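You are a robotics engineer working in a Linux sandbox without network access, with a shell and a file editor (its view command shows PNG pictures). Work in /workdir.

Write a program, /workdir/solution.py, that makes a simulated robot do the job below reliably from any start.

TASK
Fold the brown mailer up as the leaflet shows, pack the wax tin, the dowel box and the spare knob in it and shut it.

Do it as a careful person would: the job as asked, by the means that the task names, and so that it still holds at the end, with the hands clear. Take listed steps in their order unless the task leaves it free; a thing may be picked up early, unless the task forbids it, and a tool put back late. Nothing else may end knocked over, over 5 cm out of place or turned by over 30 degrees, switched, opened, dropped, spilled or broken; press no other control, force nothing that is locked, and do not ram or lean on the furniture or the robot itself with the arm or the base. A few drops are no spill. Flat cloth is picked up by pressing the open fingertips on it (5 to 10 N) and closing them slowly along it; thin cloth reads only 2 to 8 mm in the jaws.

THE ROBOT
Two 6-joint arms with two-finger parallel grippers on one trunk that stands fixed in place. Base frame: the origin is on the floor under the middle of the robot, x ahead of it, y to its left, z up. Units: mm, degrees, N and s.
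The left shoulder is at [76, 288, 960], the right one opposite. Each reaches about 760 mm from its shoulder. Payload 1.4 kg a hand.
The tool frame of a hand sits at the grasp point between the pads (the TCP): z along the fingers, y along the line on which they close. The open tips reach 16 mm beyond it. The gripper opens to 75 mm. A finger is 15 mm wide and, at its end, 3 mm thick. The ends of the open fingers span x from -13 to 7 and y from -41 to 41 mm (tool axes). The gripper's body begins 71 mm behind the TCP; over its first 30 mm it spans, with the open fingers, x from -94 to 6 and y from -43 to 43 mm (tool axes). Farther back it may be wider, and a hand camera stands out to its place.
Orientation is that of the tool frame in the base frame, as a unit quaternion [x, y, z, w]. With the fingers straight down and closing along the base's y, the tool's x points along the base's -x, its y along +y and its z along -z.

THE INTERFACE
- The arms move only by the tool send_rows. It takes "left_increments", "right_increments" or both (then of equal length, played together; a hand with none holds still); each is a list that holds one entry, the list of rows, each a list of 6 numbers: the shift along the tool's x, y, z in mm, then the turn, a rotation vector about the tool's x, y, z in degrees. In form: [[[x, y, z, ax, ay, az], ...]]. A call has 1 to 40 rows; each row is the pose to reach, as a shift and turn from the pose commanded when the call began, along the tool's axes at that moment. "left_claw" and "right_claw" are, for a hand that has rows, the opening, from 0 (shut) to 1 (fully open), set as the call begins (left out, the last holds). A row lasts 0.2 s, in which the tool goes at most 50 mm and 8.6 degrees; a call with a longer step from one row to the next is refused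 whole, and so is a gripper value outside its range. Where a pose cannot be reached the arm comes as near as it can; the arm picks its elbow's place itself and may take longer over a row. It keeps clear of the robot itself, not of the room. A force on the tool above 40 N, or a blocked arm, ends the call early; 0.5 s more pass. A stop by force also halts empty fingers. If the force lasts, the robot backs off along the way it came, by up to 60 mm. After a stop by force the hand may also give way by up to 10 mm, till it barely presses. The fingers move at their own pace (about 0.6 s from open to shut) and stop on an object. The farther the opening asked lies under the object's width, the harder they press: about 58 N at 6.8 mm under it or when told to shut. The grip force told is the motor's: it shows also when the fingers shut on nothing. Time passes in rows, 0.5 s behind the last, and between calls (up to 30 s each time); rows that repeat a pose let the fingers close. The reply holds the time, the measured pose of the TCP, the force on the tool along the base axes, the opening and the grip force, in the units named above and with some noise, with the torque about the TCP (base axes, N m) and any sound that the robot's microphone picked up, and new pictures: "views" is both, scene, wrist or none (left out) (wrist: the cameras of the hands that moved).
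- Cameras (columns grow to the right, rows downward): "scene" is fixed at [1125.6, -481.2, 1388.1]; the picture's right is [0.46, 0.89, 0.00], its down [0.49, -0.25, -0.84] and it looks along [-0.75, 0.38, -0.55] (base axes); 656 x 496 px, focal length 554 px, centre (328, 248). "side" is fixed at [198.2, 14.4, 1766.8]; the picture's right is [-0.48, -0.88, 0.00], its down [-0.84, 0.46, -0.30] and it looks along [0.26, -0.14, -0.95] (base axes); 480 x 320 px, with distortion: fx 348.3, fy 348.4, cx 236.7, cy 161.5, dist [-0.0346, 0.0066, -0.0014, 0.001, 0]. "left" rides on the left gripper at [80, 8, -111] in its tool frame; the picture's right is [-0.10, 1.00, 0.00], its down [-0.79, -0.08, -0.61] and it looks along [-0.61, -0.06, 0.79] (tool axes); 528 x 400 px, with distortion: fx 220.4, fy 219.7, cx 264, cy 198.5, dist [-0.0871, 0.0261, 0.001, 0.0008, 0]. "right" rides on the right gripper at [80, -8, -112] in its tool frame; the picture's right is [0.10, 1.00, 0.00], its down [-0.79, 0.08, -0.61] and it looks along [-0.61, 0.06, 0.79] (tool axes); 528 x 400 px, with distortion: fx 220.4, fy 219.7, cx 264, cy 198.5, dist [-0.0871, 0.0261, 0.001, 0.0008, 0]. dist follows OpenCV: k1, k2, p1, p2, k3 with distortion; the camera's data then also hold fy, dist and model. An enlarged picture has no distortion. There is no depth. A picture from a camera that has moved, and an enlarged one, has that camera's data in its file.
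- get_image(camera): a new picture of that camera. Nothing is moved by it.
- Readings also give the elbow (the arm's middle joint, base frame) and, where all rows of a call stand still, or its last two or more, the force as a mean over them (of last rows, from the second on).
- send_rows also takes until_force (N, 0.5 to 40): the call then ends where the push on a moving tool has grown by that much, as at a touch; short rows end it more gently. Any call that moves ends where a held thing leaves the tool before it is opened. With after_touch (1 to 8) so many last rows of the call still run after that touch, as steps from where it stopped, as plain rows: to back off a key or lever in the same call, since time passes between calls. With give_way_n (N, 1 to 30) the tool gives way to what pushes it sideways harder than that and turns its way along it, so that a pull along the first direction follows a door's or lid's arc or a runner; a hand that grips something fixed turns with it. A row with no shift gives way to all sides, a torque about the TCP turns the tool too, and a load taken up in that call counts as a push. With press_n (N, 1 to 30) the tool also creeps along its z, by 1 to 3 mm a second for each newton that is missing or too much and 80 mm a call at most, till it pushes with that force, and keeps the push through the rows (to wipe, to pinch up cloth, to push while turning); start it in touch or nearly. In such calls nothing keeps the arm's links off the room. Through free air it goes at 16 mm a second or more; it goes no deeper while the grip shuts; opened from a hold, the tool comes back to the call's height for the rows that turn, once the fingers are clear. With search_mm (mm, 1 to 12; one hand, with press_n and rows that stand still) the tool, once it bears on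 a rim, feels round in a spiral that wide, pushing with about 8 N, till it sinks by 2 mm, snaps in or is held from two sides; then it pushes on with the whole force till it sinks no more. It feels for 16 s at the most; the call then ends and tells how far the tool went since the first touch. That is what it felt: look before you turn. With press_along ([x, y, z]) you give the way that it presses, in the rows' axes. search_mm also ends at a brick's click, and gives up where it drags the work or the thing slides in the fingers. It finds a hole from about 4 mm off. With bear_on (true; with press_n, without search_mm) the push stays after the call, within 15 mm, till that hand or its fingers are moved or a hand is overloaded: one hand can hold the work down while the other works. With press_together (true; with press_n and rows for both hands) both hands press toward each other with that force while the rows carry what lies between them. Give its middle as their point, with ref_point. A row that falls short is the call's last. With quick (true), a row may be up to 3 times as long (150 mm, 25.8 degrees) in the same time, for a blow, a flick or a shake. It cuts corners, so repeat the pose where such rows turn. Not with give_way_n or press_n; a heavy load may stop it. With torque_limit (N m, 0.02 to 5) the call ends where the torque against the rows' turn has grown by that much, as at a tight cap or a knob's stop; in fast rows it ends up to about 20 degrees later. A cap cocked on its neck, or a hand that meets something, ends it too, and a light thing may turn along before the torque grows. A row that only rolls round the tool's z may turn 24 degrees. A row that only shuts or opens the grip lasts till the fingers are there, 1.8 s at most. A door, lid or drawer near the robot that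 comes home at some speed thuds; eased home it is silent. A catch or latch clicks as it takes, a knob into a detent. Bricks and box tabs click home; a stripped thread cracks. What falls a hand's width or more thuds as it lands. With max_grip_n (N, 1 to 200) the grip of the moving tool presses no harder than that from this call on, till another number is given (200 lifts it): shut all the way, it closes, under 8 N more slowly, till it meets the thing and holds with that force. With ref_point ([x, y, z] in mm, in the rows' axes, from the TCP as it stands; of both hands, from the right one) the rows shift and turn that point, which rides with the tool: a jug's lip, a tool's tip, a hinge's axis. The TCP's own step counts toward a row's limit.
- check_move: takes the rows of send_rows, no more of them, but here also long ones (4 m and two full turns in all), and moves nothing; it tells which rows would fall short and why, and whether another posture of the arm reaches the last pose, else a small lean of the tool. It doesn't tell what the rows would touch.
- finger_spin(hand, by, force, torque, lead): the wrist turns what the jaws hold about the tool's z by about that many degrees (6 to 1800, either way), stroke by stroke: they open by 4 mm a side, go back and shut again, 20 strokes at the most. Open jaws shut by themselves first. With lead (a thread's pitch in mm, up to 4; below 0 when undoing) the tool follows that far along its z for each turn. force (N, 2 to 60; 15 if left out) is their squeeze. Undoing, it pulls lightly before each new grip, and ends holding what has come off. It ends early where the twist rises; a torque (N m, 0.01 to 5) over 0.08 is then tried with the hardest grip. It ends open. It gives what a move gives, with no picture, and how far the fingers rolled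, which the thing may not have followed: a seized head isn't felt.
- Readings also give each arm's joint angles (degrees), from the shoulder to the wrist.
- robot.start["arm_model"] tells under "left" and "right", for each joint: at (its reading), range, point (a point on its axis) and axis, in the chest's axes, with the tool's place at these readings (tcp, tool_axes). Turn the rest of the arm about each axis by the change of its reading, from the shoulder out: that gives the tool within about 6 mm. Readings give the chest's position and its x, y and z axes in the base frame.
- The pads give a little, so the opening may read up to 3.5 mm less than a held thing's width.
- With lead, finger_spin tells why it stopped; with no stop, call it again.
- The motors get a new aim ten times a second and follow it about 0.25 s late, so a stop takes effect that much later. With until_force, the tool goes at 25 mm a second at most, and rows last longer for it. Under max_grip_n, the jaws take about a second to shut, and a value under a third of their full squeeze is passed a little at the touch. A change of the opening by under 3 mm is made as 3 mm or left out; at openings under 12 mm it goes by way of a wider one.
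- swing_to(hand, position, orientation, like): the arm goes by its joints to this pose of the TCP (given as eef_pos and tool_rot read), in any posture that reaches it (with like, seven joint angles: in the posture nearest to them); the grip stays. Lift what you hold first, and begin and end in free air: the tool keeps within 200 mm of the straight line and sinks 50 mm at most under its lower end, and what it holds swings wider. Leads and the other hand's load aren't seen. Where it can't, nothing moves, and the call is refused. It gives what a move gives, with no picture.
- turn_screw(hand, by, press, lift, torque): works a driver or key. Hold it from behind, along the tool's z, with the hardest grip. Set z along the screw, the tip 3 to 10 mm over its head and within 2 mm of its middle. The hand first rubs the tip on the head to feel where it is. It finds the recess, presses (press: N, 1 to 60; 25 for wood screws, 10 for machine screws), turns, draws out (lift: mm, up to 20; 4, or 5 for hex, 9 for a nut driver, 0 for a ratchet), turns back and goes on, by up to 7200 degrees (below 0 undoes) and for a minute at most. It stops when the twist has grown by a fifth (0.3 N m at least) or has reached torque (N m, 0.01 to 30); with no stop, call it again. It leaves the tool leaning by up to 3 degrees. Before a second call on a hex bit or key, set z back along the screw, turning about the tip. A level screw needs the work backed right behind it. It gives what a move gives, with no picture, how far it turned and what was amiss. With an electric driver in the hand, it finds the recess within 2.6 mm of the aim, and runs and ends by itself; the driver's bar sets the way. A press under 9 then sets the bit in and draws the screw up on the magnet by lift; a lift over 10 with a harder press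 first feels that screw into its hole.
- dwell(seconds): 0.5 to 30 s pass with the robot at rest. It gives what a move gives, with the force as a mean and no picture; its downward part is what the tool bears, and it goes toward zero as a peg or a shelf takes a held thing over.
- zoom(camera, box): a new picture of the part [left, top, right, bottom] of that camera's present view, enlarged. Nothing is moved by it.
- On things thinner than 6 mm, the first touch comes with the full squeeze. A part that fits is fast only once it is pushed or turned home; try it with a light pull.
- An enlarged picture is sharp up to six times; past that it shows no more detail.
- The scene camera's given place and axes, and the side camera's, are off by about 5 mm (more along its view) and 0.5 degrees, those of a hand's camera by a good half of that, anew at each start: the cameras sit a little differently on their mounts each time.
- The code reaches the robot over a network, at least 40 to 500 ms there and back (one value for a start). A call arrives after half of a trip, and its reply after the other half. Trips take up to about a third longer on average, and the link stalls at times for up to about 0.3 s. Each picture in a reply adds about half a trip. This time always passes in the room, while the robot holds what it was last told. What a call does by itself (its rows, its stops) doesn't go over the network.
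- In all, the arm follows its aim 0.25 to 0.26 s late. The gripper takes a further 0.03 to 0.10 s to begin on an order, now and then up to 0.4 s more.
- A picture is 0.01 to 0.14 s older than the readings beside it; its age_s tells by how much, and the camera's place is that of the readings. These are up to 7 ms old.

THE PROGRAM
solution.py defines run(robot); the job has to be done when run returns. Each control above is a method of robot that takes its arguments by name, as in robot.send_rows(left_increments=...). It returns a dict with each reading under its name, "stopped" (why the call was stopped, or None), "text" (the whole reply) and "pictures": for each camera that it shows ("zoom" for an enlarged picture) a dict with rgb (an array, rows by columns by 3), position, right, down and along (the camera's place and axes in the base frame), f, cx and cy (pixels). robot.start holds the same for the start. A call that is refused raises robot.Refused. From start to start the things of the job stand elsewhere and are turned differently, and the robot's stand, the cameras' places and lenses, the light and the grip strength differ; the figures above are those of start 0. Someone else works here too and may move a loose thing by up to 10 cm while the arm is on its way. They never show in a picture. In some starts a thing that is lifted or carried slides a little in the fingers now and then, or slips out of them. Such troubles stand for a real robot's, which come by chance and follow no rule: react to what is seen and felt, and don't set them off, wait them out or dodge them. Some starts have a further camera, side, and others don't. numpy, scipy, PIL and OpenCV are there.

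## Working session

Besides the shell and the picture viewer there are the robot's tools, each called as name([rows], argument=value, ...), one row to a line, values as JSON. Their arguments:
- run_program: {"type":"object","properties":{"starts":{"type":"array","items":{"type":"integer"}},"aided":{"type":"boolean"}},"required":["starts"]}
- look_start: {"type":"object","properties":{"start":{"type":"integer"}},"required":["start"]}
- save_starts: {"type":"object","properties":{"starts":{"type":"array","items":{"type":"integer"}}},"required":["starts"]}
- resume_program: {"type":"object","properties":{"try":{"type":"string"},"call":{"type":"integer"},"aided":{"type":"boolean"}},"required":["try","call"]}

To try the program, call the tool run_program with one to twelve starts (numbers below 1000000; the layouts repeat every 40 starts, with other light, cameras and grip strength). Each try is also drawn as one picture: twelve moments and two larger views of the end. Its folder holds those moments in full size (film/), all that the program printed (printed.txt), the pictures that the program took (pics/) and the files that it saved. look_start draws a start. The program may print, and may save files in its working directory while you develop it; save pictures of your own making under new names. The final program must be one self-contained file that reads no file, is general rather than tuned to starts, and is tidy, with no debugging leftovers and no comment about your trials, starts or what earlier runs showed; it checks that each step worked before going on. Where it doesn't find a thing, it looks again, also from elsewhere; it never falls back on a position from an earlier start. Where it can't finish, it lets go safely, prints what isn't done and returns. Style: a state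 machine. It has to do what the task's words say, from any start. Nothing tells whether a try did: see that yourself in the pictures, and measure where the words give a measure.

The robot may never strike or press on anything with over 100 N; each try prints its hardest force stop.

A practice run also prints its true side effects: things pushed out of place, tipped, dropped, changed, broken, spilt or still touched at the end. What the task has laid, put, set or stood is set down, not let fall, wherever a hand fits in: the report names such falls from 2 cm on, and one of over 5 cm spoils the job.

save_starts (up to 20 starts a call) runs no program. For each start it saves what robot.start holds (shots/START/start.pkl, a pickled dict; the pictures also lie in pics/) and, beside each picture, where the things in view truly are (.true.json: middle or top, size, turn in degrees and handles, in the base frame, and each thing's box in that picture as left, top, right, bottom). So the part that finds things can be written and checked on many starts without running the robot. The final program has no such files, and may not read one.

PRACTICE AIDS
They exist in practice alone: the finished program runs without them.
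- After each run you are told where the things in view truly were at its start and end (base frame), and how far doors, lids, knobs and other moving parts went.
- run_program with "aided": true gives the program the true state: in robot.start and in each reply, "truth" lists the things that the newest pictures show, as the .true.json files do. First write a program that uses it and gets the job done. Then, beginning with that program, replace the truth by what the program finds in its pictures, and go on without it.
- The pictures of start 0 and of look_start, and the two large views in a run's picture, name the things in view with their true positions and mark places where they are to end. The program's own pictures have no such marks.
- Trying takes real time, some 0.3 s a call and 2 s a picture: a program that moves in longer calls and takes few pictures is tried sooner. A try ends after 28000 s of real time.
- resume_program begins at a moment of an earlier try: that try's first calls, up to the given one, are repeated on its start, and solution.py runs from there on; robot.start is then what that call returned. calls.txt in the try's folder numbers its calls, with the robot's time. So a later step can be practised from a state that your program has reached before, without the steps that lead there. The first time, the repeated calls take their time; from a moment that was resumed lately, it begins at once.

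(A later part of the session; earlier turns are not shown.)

run_program(starts=[2], aided=true)

```text
start 2: the program ran to its end; ended at 4 s after 9 calls; force stops 0; side effects: none; picture: runs/003_start2/film.png
truly, at the start (base frame, mm): brown mailer middle [393.0, 124.0, 741.0], turned -75.0 degrees; wax tin middle [547.0, 392.0, 750.0], turned -149.0 degrees; brown mailer inside top [397.0, 125.0, 742.0], turned -75.0 degrees; dowel box middle [333.0, -199.0, 750.0], turned 154.0 degrees; spare knob middle [459.0, -155.0, 751.0], turned 77.0 degrees; brown mailer right front ear middle [346.0, -11.0, 741.0], turned to -0.0 degrees (shut 90.0, open 0.0); brown mailer right inner wall middle [442.0, -51.0, 741.0], turned to 0.0 degrees (shut 90.0, open 0.0); brown mailer right wall top middle [434.0, -23.0, 741.0], turned to 0.0 degrees (shut 90.0, open 0.0); brown mailer left front ear middle [284.0, 216.0, 741.0], turned to -0.0 degrees (shut 90.0, open 0.0); brown mailer left outer wall middle [361.0, 243.0, 741.0], turned to 0.0 degrees (shut 90.0, open 0.0); brown mailer left wall top middle [353.0, 271.0, 741.0], turned to 0.0 degrees (shut 90.0, open 0.0); brown mailer right outer wall middle [426.0, 5.0, 741.0], turned to 0.0 degrees (shut 90.0, open 0.0); brown mailer left inner wall middle [345.0, 299.0, 741.0], turned to 0.0 degrees (shut 90.0, open 0.0); brown mailer left back ear middle [440.0, 259.0, 741.0], turned to 0.0 degrees (shut 90.0, open 0.0); brown mailer front wall middle [314.0, 102.0, 741.0], turned to 0.0 degrees (shut 90.0, open 0.0); brown mailer back wall middle [474.0, 146.0, 741.0], turned to -0.0 degrees (shut 90.0, open 0.0)
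truly, at the end (base frame, mm): brown mailer middle [393.0, 124.0, 741.0], turned -75.0 degrees; wax tin middle [547.0, 392.0, 750.0], turned -149.0 degrees; brown mailer inside top [397.0, 125.0, 742.0], turned -75.0 degrees; dowel box middle [333.0, -199.0, 750.0], turned 154.0 degrees; spare knob middle [459.0, -155.0, 751.0], turned 77.0 degrees; brown mailer right front ear middle [346.0, -11.0, 741.0], turned to -0.0 degrees (shut 90.0, open 0.0); brown mailer right inner wall middle [442.0, -51.0, 741.0], turned to 0.0 degrees (shut 90.0, open 0.0); brown mailer right wall top middle [434.0, -23.0, 741.0], turned to 0.0 degrees (shut 90.0, open 0.0); brown mailer left front ear middle [284.0, 216.0, 741.0], turned to -0.0 degrees (shut 90.0, open 0.0); brown mailer left outer wall middle [361.0, 243.0, 741.0], turned to 0.0 degrees (shut 90.0, open 0.0); brown mailer left wall top middle [353.0, 271.0, 741.0], turned to 0.0 degrees (shut 90.0, open 0.0); brown mailer right outer wall middle [426.0, 5.0, 741.0], turned to 0.0 degrees (shut 90.0, open 0.0); brown mailer left inner wall middle [345.0, 299.0, 741.0], turned to 0.0 degrees (shut 90.0, open 0.0); brown mailer left back ear middle [440.0, 259.0, 741.0], turned to 0.0 degrees (shut 90.0, open 0.0); brown mailer front wall middle [314.0, 102.0, 741.0], turned to 0.0 degrees (shut 90.0, open 0.0); brown mailer back wall middle [474.0, 146.0, 741.0], turned to -0.0 degrees (shut 90.0, open 0.0)
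truly, parts that move: brown mailer right front ear turns from 90 (shut) to 0 (open) degrees: -0 at the start, -0 to -0 on the way, -0 at the end; brown mailer right inner wall turns from 90 (shut) to 0 (open) degrees: 0 at the start, 0 to 0 on the way, 0 at the end; brown mailer right wall top turns from 90 (shut) to 0 (open) degrees: 0 at the start, 0 to 0 on the way, 0 at the end; brown mailer left front ear turns from 90 (shut) to 0 (open) degrees: -0 at the start, -0 to -0 on the way, -0 at the end; brown mailer left outer wall turns from 90 (shut) to 0 (open) degrees: 0 at the start, 0 to 0 on the way, 0 at the end; brown mailer left wall top turns from 90 (shut) to 0 (open) degrees: 0 at the start, 0 to 0 on the way, 0 at the end; brown mailer right outer wall turns from 90 (shut) to 0 (open) degrees: 0 at the start, 0 to 0 on the way, 0 at the end; brown mailer left inner wall turns from 90 (shut) to 0 (open) degrees: 0 at the start, 0 to 0 on the way, 0 at the end
.0, 750.0], 'size': [60.0, 38.0, 20.0], 'yaw': 154.0, 'tilt': 0, 'foot_top_z': [740.0, 760.0]}, {'name': 'spare knob', 'centre': [459.0, -155.0, 751.0], 'size': [34.0, 34.0, 22.0], 'yaw': 77.0, 'tilt': 0, 'foot_top_z': [740.0, 762.0]}, {'name': 'brown mailer right front ear', 'centre': [346.0, -11.0, 741.0], 'handles': [[355.0, -29.0, 741.0]], 'moves': 'turns', 'axis': [-0.96, -0.27, 0.0], 'pivot': [338.0, 12.0, 741.0], 'now': -0.0, 'shut_open': [90.0, 0.0]}, {'name': 'brown mailer right inner wall', 'centre': [442.0, -51.0, 741.0], 'handles': [[447.0, -69.0, 741.0]], 'moves': 'turns', 'axis': [-0.96, -0.27, 0.0], 'pivot': [435.0, -25.0, 741.0], 'now': 0.0, 'shut_open': [90.0, 0.0]}, {'name': 'brown mailer right wall top', 'centre': [434.0, -23.0, 741.0], 'moves': 'turns', 'axis': [-0.96, -0.27, 0.0],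 'pivot': [433.0, -20.0, 741.0], 'now': 0.0, 'shut_open': [90.0, 0.0]}, {'name': 'brown mailer left front ear', 'centre': [284.0, 216.0, 741.0], 'handles': [[282.0, 236.0, 741.0]], 'moves': 'turns', 'axis': [0.96, 0.27, 0.0], 'pivot': [288.0, 192.0, 741.0], 'now': -0.0, 'shut_open': [90.0, 0.0]}, {'name': 'brown mailer left outer wall', 'centre': [361.0, 243.0, 741.0], 'moves': 'turns', 'axis': [0.96, 0.27, 0.0], 'pivot': [368.0, 216.0, 741.0], 'now': 0.0, 'shut_open': [90.0, 0.0]}, {'name': 'brown mailer left wall top', 'centre': [353.0, 271.0, 741.0], 'moves': 'turns', 'axis': [0.96, 0.27, 0.0], 'pivot': [354.0, 268.0, 741.0], 'now': 0.0, 'shut_open': [90.0, 0.0]}, {'name': 'brown mailer right outer wall', 'centre': [426.0, 5.0, 741.0], 'moves': 'turns', 'axis': [-0.96, -0.27, 0.0], 'pivot': [419.0, 32.0, 741.0], 'now': 0.0, 'shut_open': [90.0, 0.0]}, {'name': 'brown mailer left inner wall', 'centre': [345.0, 299.0, 741.0], 'handles': [[340.0, 317.0, 741.0]], 'moves': 'turns', 'axis': [0.96, 0.27, 0.0], 'pivot': [352.0, 273.0, 741.0], 'now': 0.0, 'shut_open': [90.0, 0.0]}, {'name': 'brown mailer left back ear', 'centre': [440.0, 259.0, 741.0], 'handles': [[431.0, 277.0, 741.0]], 'moves': 'turns', 'axis': [0.96, 0.27, 0.0], 'pivot': [449.0, 236.0, 741.0], 'now': 0.0, 'shut_open': [90.0, 0.0]}, {'name': 'brown mailer front wall', 'centre': [314.0, 102.0, 741.0], 'moves': 'turns', 'axis': [-0.27, 0.96, 0.0], 'pivot': [340.0, 109.0, 741.0], 'now': 0.0, 'shut_open': [90.0, 0.0]}, {'name': 'brown mailer back wall', 'centre': [474.0, 146.0, 741.0], 'moves': 'turns', 'axis': [0.27, -0.96, 0.0], 'pivot': [447.0, 139.0, 741.0], 'now': -0.0, 'shut_open': [90.0, 0.0]}]
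```

```bash
cd /workdir; ls -R runs | head -60; head -c 3000 runs/003_start2/printed.txt; cat runs/003_start2/calls.txt
```

```text
runs:
003_start2

runs/003_start2:
calls.txt
film
film.png
pics
printed.txt
solution.py

runs/003_start2/film:
00_0s.png
01_0s.png
02_0s.png
03_0s.png
04_0s.png
05_0s.png
06_4s.png
07_4s.png
08_4s.png
09_4s.png
10_4s.png
11_4s.png

runs/003_start2/pics:
000_left.json
000_left.png
000_right.json
000_right.png
000_scene.json
000_scene.png
000_side.json
000_side.png
001_zoom.json
001_zoom.png
002_zoom.json
002_zoom.png
003_zoom.json
003_zoom.png
004_zoom.json
004_zoom.png
005_zoom.json
005_zoom.png
006_zoom.json
006_zoom.png
007_zoom.json
007_zoom.png
008_zoom.json
008_zoom.png
009_zoom.json
009_zoom.png
['Refused', 'start']
{'position': array([ -31.3,  621.5, 1363.6]), 'right': array([-0.6383, -0.7698,  0.    ]), 'down': array([-0.4765,  0.3951, -0.7854]), 'along': array([ 0.6046, -0.5013, -0.619 ]), 'f': 1344.7, 'cx': 601.8, 'cy': 492.0, 'age_s': 0.041, 'rgb': (496, 656, 3)}
{'position': array([ -31.3,  621.5, 1363.6]), 'right': array([-0.6383, -0.7698,  0.    ]), 'down': array([-0.4765,  0.3951, -0.7854]), 'along': array([ 0.6046, -0.5013, -0.619 ]), 'f': 2778.8, 'cx': 1180.8, 'cy': 936.8, 'age_s': 0.019, 'rgb': (496, 656, 3)}
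{'position': array([ -31.3,  621.5, 1363.6]), 'right': array([-0.6383, -0.7698,  0.    ]), 'down': array([-0.4765,  0.3951, -0.7854]), 'along': array([ 0.6046, -0.5013, -0.619 ]), 'f': 2778.8, 'cx': 729.8, 'cy': 1016.8, 'age_s': 0.02, 'rgb': (496, 656, 3)}
{'position': array([ -31.3,  621.5, 1363.6]), 'right': array([-0.6383, -0.7698,  0.    ]), 'down': array([-0.4765,  0.3951, -0.7854]), 'along': array([ 0.6046, -0.5013, -0.619 ]), 'f': 2778.8, 'cx': 1098.8, 'cy': 690.8, 'age_s': 0.031, 'rgb': (496, 656, 3)}
{'position': array([ -31.3,  621.5, 1363.6]), 'right': array([-0.6383, -0.7698,  0.    ]), 'down': array([-0.4765,  0.3951, -0.7854]), 'along': array([ 0.6046, -0.5013, -0.619 ]), 'f': 2778.8, 'cx': 647.8, 'cy': 731.8, 'age_s': 0.032, 'rgb': (496, 656, 3)}
{'position': array([ -31.3,  621.5, 1363.6]), 'right': array([-0.6383, -0.7698,  0.    ]), 'down': array([-0.4765,  0.3951, -0.7854]), 'along': array([ 0.6046, -0.5013, -0.619 ]), 'f': 1270.3, 'cx': 221.2, 'cy': 94.3, 'age_s': 0.033, 'rgb': (496, 656, 3)}
{'position': array([ -31.3,  621.5, 1363.6]), 'right': array([-0.6383, -0.7698,  0.    ]), 'down': array([-0.4765,  0.3951, -0.7854]), 'along': array([ 0.6046, -0.5013, -0.619 ]), 'f': 2241.1, 'cx': 189.1, 'cy': -171.9, 'age_s': 0.021, 'rgb': (496, 656, 3)}
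{'position': array([ -31.3,  621.5, 1363.6]), 'right': array([-0.6383, -0.7698,  0.    ]), 'down': array([-0.4765,  0.3951, -0.7854]), 'along': array([ 0.6046, -0.5013, -0.619 ]), 'f': 2340.0, 'cx': 407.4, 'cy': 154.8, 'age_s': 0.032, 'rgb': (496, 656, 3)}
{'position': array([ -31.3,  621.5, 1363.6]), 'right': array([-0.6383, -0.7698,  0.    ]), 'down': array([-0.4765,  0.3951, -0.7854]), 'along': array([ 0.6046, -0.5013, -0.619 ]), 'f': 1769.3, 'cx': -42.7, 'cy': 99.2, 'age_s': 0.033, 'rgb': (496, 656, 3)}
2.61 times; it has an f, cx and cy of its own
dict_keys(['stopped', 'text', '2.61 times; it has an f, cx and cy of its own', 'truth', 'pictures'])
[{'name': 'brown mailer', 'centre': [393.0, 124.0, 741.0], 'size': [191.0, 112.0, 2.0], 'yaw': -75.0, 'tilt': 0, 'foot_top_z': [740.0, 742.0]}, {'name': 'wax tin', 'centre': [547.0, 392.0, 750.0], 'size': [52.0, 52.0, 20.0], 'yaw': -149.0, 'tilt': 0, 'foot_top_z': [740.0, 760.0]}, {'name': 'brown mailer inside', 'top': [397.0, 125.0, 742.0], 'size': [152.0, 86.0], 'yaw': -75.0}, {'name': 'dowel box', 'centre': [333.0, -199.0, 750.0], 'size': [60.0, 38.0, 20.0], 'yaw': 154.0, 'tilt': 0, 'foot_top_z': [740.0, 760.01 0.2 s zoom
2 0.6 s zoom
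3 1.0 s zoom
4 1.4 s zoom
5 1.8 s zoom
6 2.2 s zoom
7 2.6 s zoom
8 3.0 s zoom
9 3.4 s zoom
```

```bash
cd /workdir; cat > dev/mont.py <<'E'
import sys,cv2,numpy as np
def mont(files,out,cols=2,scale=1.0):
    ims=[cv2.imread(f) if isinstance(f,str) else f for f in files]
    ims=[cv2.resize(i,None,fx=scale,fy=scale,interpolation=cv2.INTER_AREA if scale<1 else cv2.INTER_CUBIC) for i in ims]
    h=max(i.shape[0] for i in ims); w=max(i.shape[1] for i in ims)
    rows=(len(ims)+cols-1)//cols
    o=np.zeros((rows*h,cols*w,3),np.uint8)
    for k,i in enumerate(ims):
        o[k//cols*h:k//cols*h+i.shape[0],k%cols*w:k%cols*w+i.shape[1]]=i
        if isinstance(files[k],str): cv2.putText(o,files[k].split('/')[-1][:-4],(k%cols*w+3,k//cols*h+12),0,0.4,(0,255,255),1)
    cv2.imwrite(out,o)
if __name__=='__main__':
    mont(sys.argv[4:],sys.argv[1],int(sys.argv[2]),float(sys.argv[3]))
E
python3 dev/mont.py dev/v.png 2 1 runs/003_start2/pics/00[2-5]_zoom.png
```

```text
(no output)
```

View /workdir/dev/v.png

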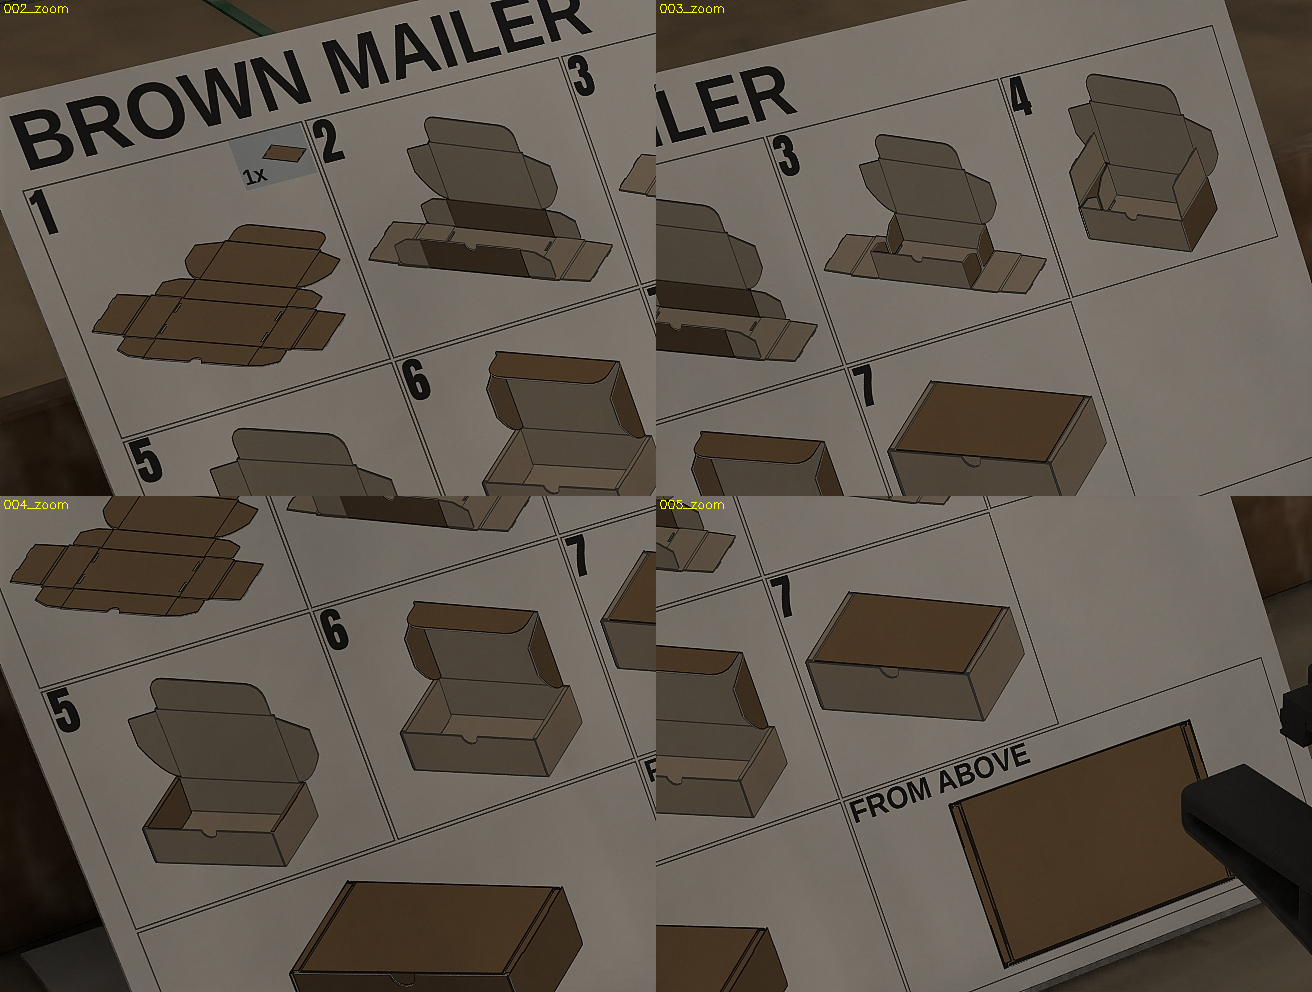

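```bash
cd /workdir; python3 dev/mont.py dev/v.png 2 1 runs/003_start2/pics/00[6-9]_zoom.png; python3 -c "
import cv2
i=cv2.imread('dev/v.png'); cv2.imwrite('dev/v.png',cv2.convertScaleAbs(i,alpha=2))"
```

```text
(no output)
```

View /workdir/dev/v.png

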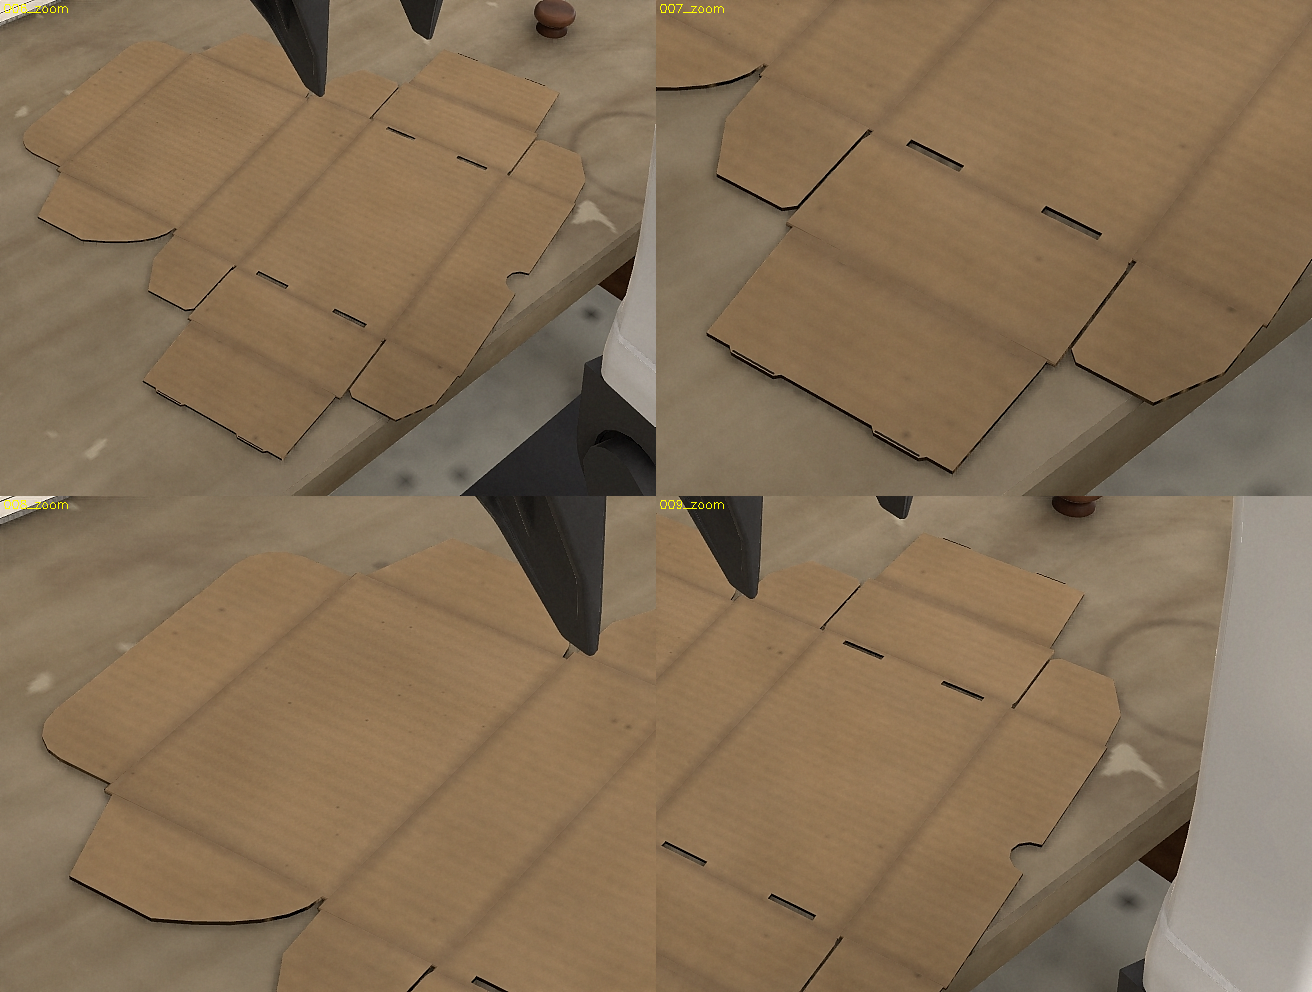

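View /workdir/runs/003_start2/film.png

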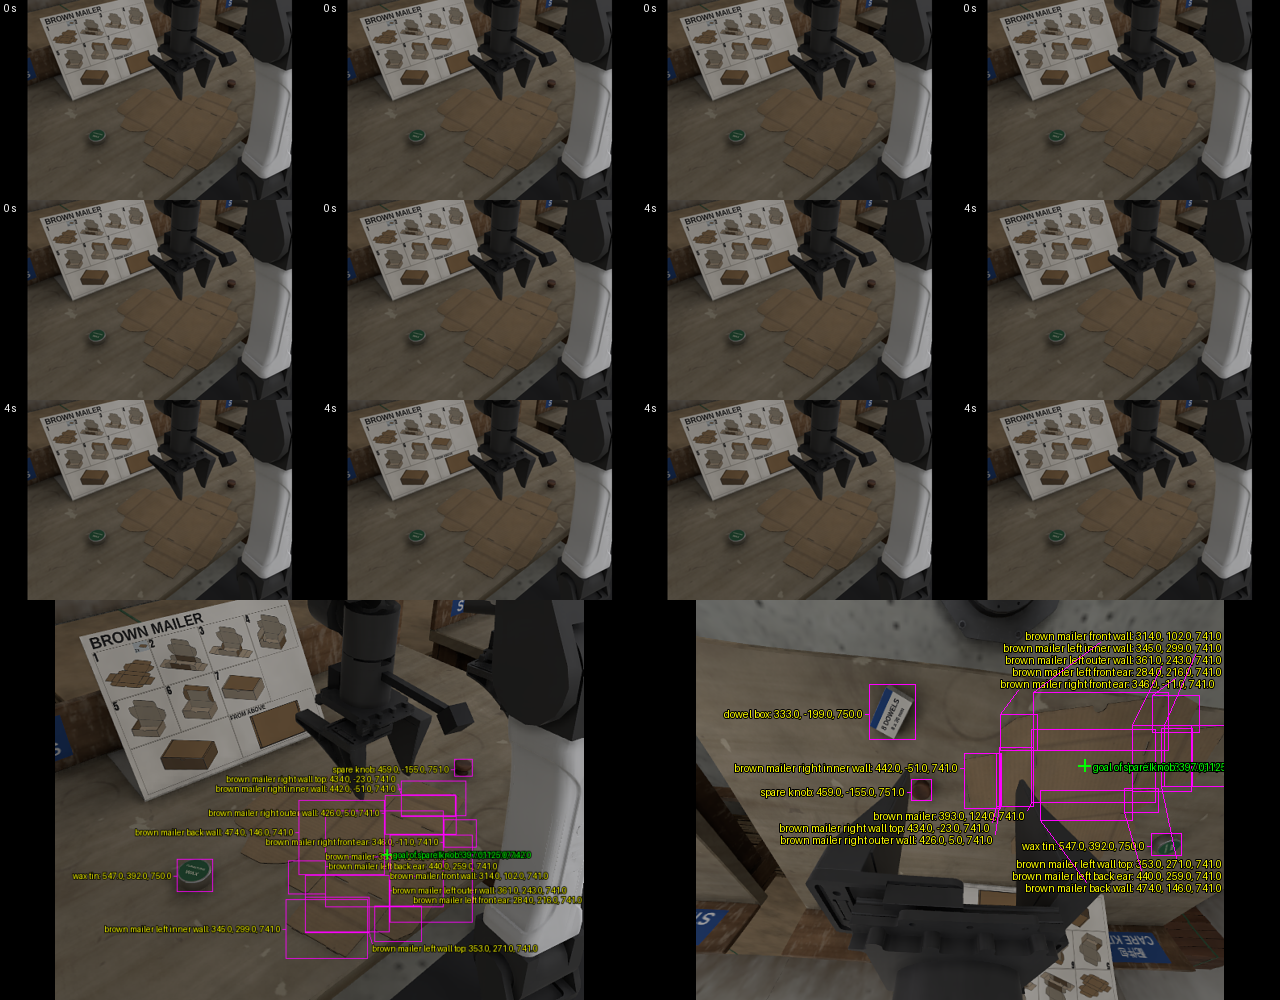

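```bash
cd /workdir; cat > dev/geo.py <<'E'
import json,glob,pickle,numpy as np,cv2,collections
D=collections.defaultdict(list)
for s in range(40):
    th={}
    for f in glob.glob(f'shots/{s}/pics/*.true.json'):
        for t in json.load(open(f))['things']: th[t['name']]=t
    m=th['brown mailer']; c=np.array(m['centre']); a=np.radians(m['yaw'])
    R=np.array([[np.cos(a),-np.sin(a),0],[np.sin(a),np.cos(a),0],[0,0,1]])
    for n,t in th.items():
        if 'pivot' in t:
            D[n].append(np.r_[(np.array(t['pivot'])-c)@R,(np.array(t['centre'])-c)@R,(np.array(t.get('handles',[t['centre']])[0])-c)@R,np.array(t['axis'])@R,t['now']])
    print(s,[ (n[:5],((np.array(th[n]['centre'])-c)@R).round()[:2].tolist()) for n in th if not n.startswith('brown')])
np.set_printoptions(precision=1,suppress=True,linewidth=200)
for n,v in D.items(): print(n[13:].ljust(18),len(v),np.mean(v,0),np.abs(np.array(v)[:,-1]).max())
E
python3 dev/geo.py; cat > dev/ortho.py <<'E'
import json,numpy as np,cv2
def load(f):
    j=json.load(open(f[:-4]+'.json')); j={k:(np.array(v) if isinstance(v,list) else v) for k,v in j.items()}
    j['rgb']=cv2.imread(f)[:,:,::-1].copy(); return j
def proj(p,P):
    d=P-p['position']; z=d@p['along']; x=d@p['right']/z; y=d@p['down']/z
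    if 'dist' in p:
        k1,k2,p1,p2,k3=p['dist']; r=x*x+y*y; g=1+k1*r+k2*r*r
        x,y=x*g+2*p1*x*y+p2*(r+2*x*x),y*g+p1*(r+2*y*y)+2*p2*x*y
    return np.stack([p['f']*x+p['cx'],p.get('fy',p['f'])*y+p['cy']],-1)
def ortho(p,x0,x1,y0,y1,res,z=740):
    X,Y=np.meshgrid(np.arange(x1,x0,-res),np.arange(y1,y0,-res),indexing='ij')
    uv=proj(p,np.stack([X,Y,0*X+z],-1)).astype(np.float32)
    return cv2.remap(p['rgb'],uv[...,0],uv[...,1],cv2.INTER_LINEAR)
if __name__=='__main__':
    from mont import mont
    ims=[]
    for s in range(40):
        o=ortho(load(f'shots/{s}/pics/000_side.png'),0,900,-650,650,4)[:,:,::-1].copy()
        o=cv2.convertScaleAbs(o,alpha=110/np.median(o))
        for x in (200,400,600,800): cv2.line(o,(0,(900-x)//4),(8,(900-x)//4),(0,255,255))
        cv2.putText(o,str(s),(5,15),0,.5,(0,255,255))
        ims.append(o)
    mont(ims[:20],'dev/v.png',5); mont(ims[20:],'dev/v2.png',5)
E
python3 dev/ortho.py
```

```text
0 [('wax t', [280.0, 181.0]), ('dowel', [-75.0, -189.0]), ('spare', [-194.0, -135.0])]
1 [('wax t', [-370.0, 67.0]), ('dowel', [291.0, -55.0]), ('spare', [204.0, -130.0])]
2 [('wax t', [-219.0, 218.0]), ('dowel', [296.0, -142.0]), ('spare', [287.0, -8.0])]
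3 [('wax t', [-347.0, 126.0]), ('dowel', [313.0, 38.0]), ('spare', [420.0, -44.0])]
4 [('wax t', [183.0, -89.0]), ('dowel', [-415.0, 260.0]), ('spare', [-332.0, 142.0])]
5 [('wax t', [246.0, -25.0]), ('dowel', [-274.0, -106.0]), ('spare', [-320.0, -9.0])]
6 [('wax t', [-287.0, 175.0]), ('dowel', [77.0, 237.0]), ('spare', [231.0, 121.0])]
7 [('wax t', [-150.0, -196.0]), ('dowel', [185.0, 398.0]), ('spare', [224.0, 193.0])]
8 [('wax t', [-213.0, -283.0]), ('dowel', [239.0, 229.0]), ('spare', [215.0, 84.0])]
9 [('wax t', [-234.0, 279.0]), ('dowel', [343.0, -250.0]), ('spare', [260.0, 5.0])]
10 [('wax t', [-118.0, 368.0]), ('dowel', [-17.0, -175.0]), ('spare', [5.0, -271.0])]
11 [('wax t', [13.0, -170.0]), ('dowel', [-206.0, 441.0]), ('spare', [-20.0, 332.0])]
12 [('wax t', [-278.0, 141.0]), ('dowel', [260.0, 127.0]), ('spare', [330.0, 260.0])]
13 [('wax t', [246.0, 214.0]), ('dowel', [-396.0, -296.0]), ('spare', [-387.0, -113.0])]
14 [('wax t', [67.0, 364.0]), ('dowel', [-225.0, -219.0]), ('spare', [-71.0, -263.0])]
15 [('wax t', [-306.0, -18.0]), ('dowel', [363.0, 41.0]), ('spare', [462.0, 171.0])]
16 [('wax t', [106.0, -245.0]), ('dowel', [-208.0, 306.0]), ('spare', [-179.0, 157.0])]
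17 [('wax t', [-358.0, 147.0]), ('dowel', [268.0, 52.0]), ('spare', [73.0, 364.0])]
18 [('wax t', [399.0, -58.0]), ('dowel', [-171.0, -170.0]), ('spare', [-184.0, 96.0])]
19 [('wax t', [-235.0, 267.0]), ('dowel', [321.0, 134.0]), ('spare', [193.0, 116.0])]
20 [('wax t', [-338.0, 208.0]), ('dowel', [237.0, 129.0]), ('spare', [263.0, 207.0])]
21 [('wax t', [-239.0, -303.0]), ('dowel', [126.0, 362.0]), ('spare', [255.0, 123.0])]
22 [('wax t', [-215.0, 198.0]), ('dowel', [353.0, 48.0]), ('spare', [207.0, 130.0])]
23 [('wax t', [341.0, 157.0]), ('dowel', [-255.0, -86.0]), ('spare', [-102.0, -172.0])]
24 [('wax t', [-356.0, -14.0]), ('dowel', [233.0, 209.0]), ('spare', [210.0, 278.0])]
25 [('wax t', [-1.0, 384.0]), ('dowel', [201.0, -373.0]), ('spare', [231.0, -169.0])]
26 [('wax t', [-14.0, -244.0]), ('dowel', [103.0, 436.0]), ('spare', [211.0, 156.0])]
27 [('wax t', [-328.0, -159.0]), ('dowel', [294.0, 256.0]), ('spare', [127.0, 303.0])]
28 [('wax t', [-79.0, -214.0]), ('dowel', [-193.0, 515.0]), ('spare', [-69.0, 316.0])]
29 [('wax t', [311.0, -225.0]), ('dowel', [-194.0, 148.0]), ('spare', [-273.0, -15.0])]
30 [('wax t', [-239.0, -178.0]), ('dowel', [56.0, 459.0]), ('spare', [161.0, 270.0])]
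31 [('wax t', [327.0, -159.0]), ('dowel', [-348.0, 199.0]), ('spare', [-178.0, -127.0])]
32 [('wax t', [-266.0, 182.0]), ('dowel', [254.0, 56.0]), ('spare', [388.0, -56.0])]
33 [('wax t', [-395.0, 49.0]), ('dowel', [262.0, 74.0]), ('spare', [426.0, 101.0])]
34 [('wax t', [186.0, -163.0]), ('dowel', [-59.0, 349.0]), ('spare', [-221.0, 179.0])]
35 [('wax t', [-227.0, 173.0]), ('dowel', [333.0, -6.0]), ('spare', [201.0, -184.0])]
36 [('wax t', [-286.0, -11.0]), ('dowel', [233.0, 204.0]), ('spare', [203.0, 320.0])]
37 [('wax t', [-241.0, 90.0]), ('dowel', [293.0, 55.0]), ('spare', [358.0, 205.0])]
38 [('wax t', [161.0, -284.0]), ('dowel', [-157.0, 270.0]), ('spare', [-205.0, 139.0])]
39 [('wax t', [-226.0, 339.0]), ('dowel', [-20.0, -223.0]), ('spare', [213.0, -124.0])]
tuck flap          16 [ -0.  219.6   0.   -0.  243.6   0.   -0.2 259.8   0.    1.    0.    0.    0. ] 0.0
lid                21 [ -0.1 110.1   0.   -0.  164.9   0.   -0.  164.9   0.    1.    0.    0.    0. ] 0.0
left lid wing      17 [ -87.5  164.2    0.  -107.5  166.9    0.  -125.4  179.1    0.     0.     1.     0.     0. ] 0.0
right lid wing     21 [ 87.3 164.2   0.  107.3 167.1   0.  125.3 179.1   0.    0.   -1.    0.    0. ] 0.0
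back wall          33 [-0.1 56.1  0.  -0.1 83.2  0.  -0.1 83.2  0.   1.   0.   0.   0. ] 0.0
left back ear      29 [ -93.5   83.6    0.  -118.    81.4    0.  -137.4   77.5    0.    -0.     1.     0.     0. ] 0.0
right back ear     29 [ 93.2  83.7   0.  117.8  81.7   0.  137.3  77.7   0.    0.   -1.    0.    0. ] 0.0
left outer wall    32 [ -95.8   -0.     0.  -123.     0.     0.  -123.     0.     0.    -0.     1.     0.     0. ] 0.0
left wall top      31 [-149.8   -0.     0.  -152.3   -0.1    0.  -152.3   -0.1    0.    -0.     1.     0.     0. ] 0.0
right outer wall   33 [ 95.7   0.2   0.  123.    0.3   0.  123.    0.3   0.    0.   -1.    0.    0. ] 0.0
left inner wall    26 [-154.6   -0.1    0.  -181.2   -0.     0.  -200.1   -0.1    0.    -0.     1.     0.     0. ] 0.0
right front ear    29 [ 93.5 -83.2   0.  117.9 -81.2   0.  137.5 -77.3   0.    0.   -1.    0.    0. ] 0.0
right wall top     32 [149.8   0.3   0.  152.2   0.3   0.  152.2   0.3   0.    0.   -1.    0.    0. ] 0.0
right inner wall   30 [154.6   0.5   0.  181.1   0.5   0.  200.    0.4   0.    0.   -1.    0.    0. ] 0.0
front wall         29 [  0.1 -55.8   0.    0.1 -82.5   0.    0.1 -82.5   0.   -1.   -0.    0.    0. ] 0.0
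left front ear     28 [ -93.3  -83.5    0.  -117.7  -81.5    0.  -137.2  -77.6    0.    -0.     1.     0.     0. ] 0.0
```

View /workdir/dev/v.png

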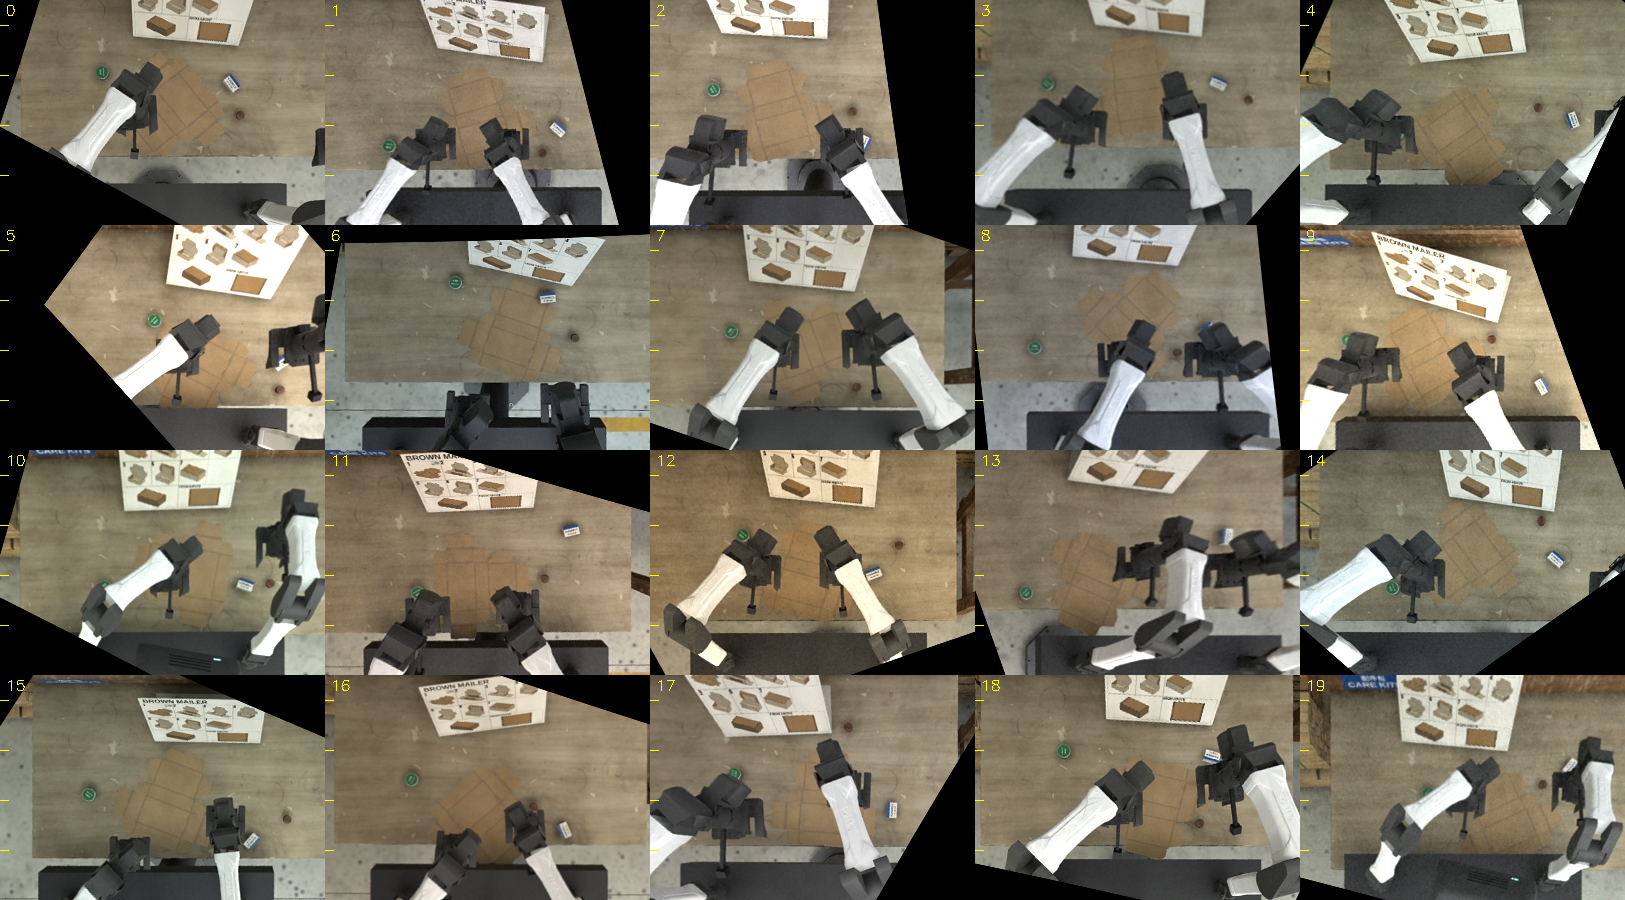

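```bash
cd /workdir
cat > solution.py <<'E'
import numpy as np, cv2, os, time
def run(robot):
    print(os.getcwd())
    t=time.time()
    r=robot.send_rows(left_increments=[[[0,0,10*i,0,0,0] for i in range(1,6)]],left_claw=0)
    print(time.time()-t, r['text']); print(r.keys())
    r=robot.check_move(left_increments=[[[0,0,10,0,0,0],[-900,0,0,0,0,0]]]); print(r['text'])
    r=robot.check_move(left_increments=[[[0,0,10,0,0,0]]]); print(r['text'])
    r=robot.swing_to(hand='left',position=[330,250,900],orientation=[0,1,0,0]); print(r['text'])
    def zoom(P,w,cam='scene'):
        p=robot.start['pictures'][cam]; d=np.array(P)-p['position']; z=d@p['along']
        u=p['f']*d@p['right']/z+p['cx']; v=p['f']*d@p['down']/z+p['cy']; h=w*p['f']/z/2
        robot.zoom(camera=cam,box=[int(u-h),int(v-.75*h),int(u+h),int(v+.75*h)])
    from scipy.spatial.transform import Rotation as Ro
    cam=robot.start['pictures']['scene']['position']
    P=np.array([450,150,850.]); v=(cam-P)/np.linalg.norm(cam-P)
    z=np.array([0.6,0,-1.]); z-=v*(z@v); z/=np.linalg.norm(z)
    for x in (np.cross(v,z),v):
        R=np.stack([x,np.cross(z,x),z],1)
        try: r=robot.swing_to(hand='left',position=list(P),orientation=list(Ro.from_matrix(R).as_quat()))
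        except robot.Refused as e: print(e); continue
        print(r['left_eef_pos'],r['left_tool_rot'],Ro.from_matrix(R).as_quat(),r['left_joint angles'],r['left_force'])
        for c in (0,1):
            r=robot.send_rows(left_increments=[[[0]*6]*3],left_claw=c,views='wrist')
            zoom(P-70*z,330); zoom(P-20*z,170)
    print(time.time()-t)
E
```

```text
(no output)
```

run_program(starts=[35])

```text
start 35: the program ran to its end; ended at 13 s after 18 calls; force stops 0; side effects: none; picture: runs/004_start35/film.png
truly, at the start (base frame, mm): brown mailer middle [454.0, -87.0, 741.0], turned -55.0 degrees; wax tin middle [466.0, 198.0, 750.0], turned -98.0 degrees; brown mailer inside top [458.0, -84.0, 742.0], turned -55.0 degrees; dowel box middle [640.0, -363.0, 750.0], turned 53.0 degrees; spare knob middle [418.0, -357.0, 751.0], turned 85.0 degrees; brown mailer left front ear middle [320.0, -36.0, 741.0], turned to -0.0 degrees (shut 90.0, open 0.0); brown mailer left inner wall middle [352.0, 62.0, 741.0], turned to 0.0 degrees (shut 90.0, open 0.0); brown mailer left wall top middle [368.0, 39.0, 741.0], turned to 0.0 degrees (shut 90.0, open 0.0); brown mailer left outer wall middle [385.0, 15.0, 741.0], turned to -0.0 degrees (shut 90.0, open 0.0); brown mailer right front ear middle [454.0, -230.0, 741.0], turned to -0.0 degrees (shut 90.0, open 0.0); brown mailer front wall middle [386.0, -134.0, 741.0], turned to 0.0 degrees (shut 90.0, open 0.0); brown mailer left back ear middle [455.0, 57.0, 741.0], turned to 0.0 degrees (shut 90.0, open 0.0); brown mailer right outer wall middle [524.0, -188.0, 741.0], turned to -0.0 degrees (shut 90.0, open 0.0); brown mailer right wall top middle [541.0, -212.0, 741.0], turned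 to 0.0 degrees (shut 90.0, open 0.0); brown mailer right inner wall middle [557.0, -236.0, 741.0], turned to 0.0 degrees (shut 90.0, open 0.0); brown mailer back wall middle [523.0, -40.0, 741.0], turned to -0.0 degrees (shut 90.0, open 0.0)
truly, at the end (base frame, mm): brown mailer middle [454.0, -87.0, 741.0], turned -55.0 degrees; wax tin middle [466.0, 198.0, 750.0], turned -98.0 degrees; brown mailer inside top [458.0, -84.0, 742.0], turned -55.0 degrees; dowel box middle [640.0, -363.0, 750.0], turned 53.0 degrees; spare knob middle [418.0, -357.0, 751.0], turned 85.0 degrees; brown mailer left back ear middle [455.0, 57.0, 741.0], turned to 0.0 degrees (shut 90.0, open 0.0); brown mailer left lid wing middle [531.0, 96.0, 741.0], turned to 0.0 degrees (shut 90.0, open 0.0); brown mailer left inner wall middle [352.0, 62.0, 741.0], turned to 0.0 degrees (shut 90.0, open 0.0); brown mailer left wall top middle [368.0, 39.0, 741.0], turned to 0.0 degrees (shut 90.0, open 0.0); brown mailer left outer wall middle [385.0, 15.0, 741.0], turned to -0.0 degrees (shut 90.0, open 0.0); brown mailer lid middle [590.0, 7.0, 741.0], turned to -0.0 degrees (shut 90.0, open 0.0); brown mailer back wall middle [523.0, -40.0, 741.0], turned to -0.0 degrees (shut 90.0, open 0.0); brown mailer left front ear middle [320.0, -36.0, 741.0], turned to -0.0 degrees (shut 90.0, open 0.0); brown mailer right front ear middle [454.0, -230.0, 741.0], turned to -0.0 degrees (shut 90.0, open 0.0); brown mailer tuck flap middle [655.0, 51.0, 741.0], turned to -0.0 degrees (shut 90.0, open 0.0); brown mailer front wall middle [386.0, -134.0, 741.0], turned to 0.0 degrees (shut 90.0, open 0.0)
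truly, parts that move: brown mailer left front ear turns from 90 (shut) to 0 (open) degrees: -0 at the start, -0 to -0 on the way, -0 at the end; brown mailer left inner wall turns from 90 (shut) to 0 (open) degrees: 0 at the start, 0 to 0 on the way, 0 at the end; brown mailer left wall top turns from 90 (shut) to 0 (open) degrees: 0 at the start, 0 to 0 on the way, 0 at the end; brown mailer left outer wall turns from 90 (shut) to 0 (open) degrees: -0 at the start, -0 to -0 on the way, -0 at the end; brown mailer right front ear turns from 90 (shut) to 0 (open) degrees: -0 at the start, -0 to -0 on the way, -0 at the end; brown mailer front wall turns from 90 (shut) to 0 (open) degrees: 0 at the start, 0 to 0 on the way, 0 at the end; brown mailer left back ear turns from 90 (shut) to 0 (open) degrees: 0 at the start, 0 to 0 on the way, 0 at the end; brown mailer right outer wall turns from 90 (shut) to 0 (open) degrees: -0 at the start, -0 to -0 on the way, -0 at the end
/workdir/runs/004_start35
0.9103026390075684 clock: 1.6
left_eef_pos: [271.2, 34.2, 904.0]
left_tool_rot: [0.002, 1.0, 0.0, 0.003]
left_force: [1.1, 0.1, 0.5]
left_moment: [0.0, 0.01, 0.01]
left_gripper_width: 0.0
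left_grip_force: 38.0
left_joint angles: [46.3, 22.8, 0.0, 94.4, 62.5, 90.2, 46.0]
left_elbow: [145.0, 211.9, 1203.0]
right_eef_pos: [340.5, -295.7, 952.3]
right_tool_rot: [-0.001, 1.0, 0.002, 0.002]
right_force: [-0.4, -0.2, 0.0]
right_moment: [0.02, -0.01, 0.0]
right_gripper_width: 75.0
right_grip_force: 0.1
right_joint angles: [0.7, 11.5, 0.0, 98.1, 70.1, 89.8, 0.6]
right_elbow: [133.1, -299.0, 1219.0]
left joints allow a turn about the tool's z of: [170.0, -70.0]
chest position: [-0.0, -0.1, 959.9]
chest axes: [[1.0, 0.0, 0.0], [0.0, 1.0, 0.0], [0.0, 0.0, 1.0]]
dict_keys(['stopped', 'text', 'clock', 'left_eef_pos', 'left_tool_rot', 'left_force', 'left_moment', 'left_gripper_width', 'left_grip_force', 'left_joint angles', 'left_elbow', 'right_eef_pos', 'right_tool_rot', 'right_force', 'right_moment', 'right_gripper_width', 'right_grip_force', 'right_joint angles', 'right_elbow', "left joints allow a turn about the tool's z of", 'chest position', 'chest axes', 'pictures'])
left hand would fall short: row 2 (row 2: joint 4 at its end (1 is at the shoulder); short by 727.0 mm and 0.0 degrees; no clear posture reaches the last pose from here)
every row is in reach
clock: 2.9
left_eef_pos: [330.2, 250.8, 899.3]
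left_tool_rot: [0.0, 1.0, 0.002, 0.001]
left_force: [1.2, 0.9, -0.3]
left_moment: [0.0, 0.02, 0.01]
left_gripper_width: 0.0
left_grip_force: 37.9
left_joint angles: [9.0, 12.7, 0.0, 109.1, 58.2, 90.2, 9.0]
left_elbow: [137.1, 287.9, 1218.0]
right_eef_pos: [340.6, -295.5, 952.3]
right_tool_rot: [-0.001, 1.0, 0.002, 0.002]
right_force: [-0.2, -0.2, -0.3]
right_moment: [-0.01, 0.0, 0.0]
right_gripper_width: 75.0
right_grip_force: 0.1
right_joint angles: [0.7, 11.5, 0.0, 98.1, 70.1, 89.8, 0.6]
right_elbow: [133.1, -299.0, 1219.0]
chest position: [-0.0, -0.1, 959.9]
chest axes: [[1.0, 0.0001, 0.0], [-0.0001, 1.0, 0.0], [0.0, 0.0, 1.0]]
[449.7, 150.1, 850.0] [0.038, 0.87, 0.389, 0.299] [0.03682862 0.87069701 0.38904417 0.29862185] [39.1, 44.5, 0.0, 86.8, 47.1, 148.8, 33.2] [-1.9, 0.9, 0.7]
[449.7, 149.9, 850.5] [0.641, 0.59, 0.487, -0.065] [ 0.64171752  0.58963399  0.4862533  -0.06393824] [43.4, 50.8, 0.0, 88.7, 46.5, 148.6, -48.0] [-0.6, 2.0, 1.1]
13.840024948120117
```

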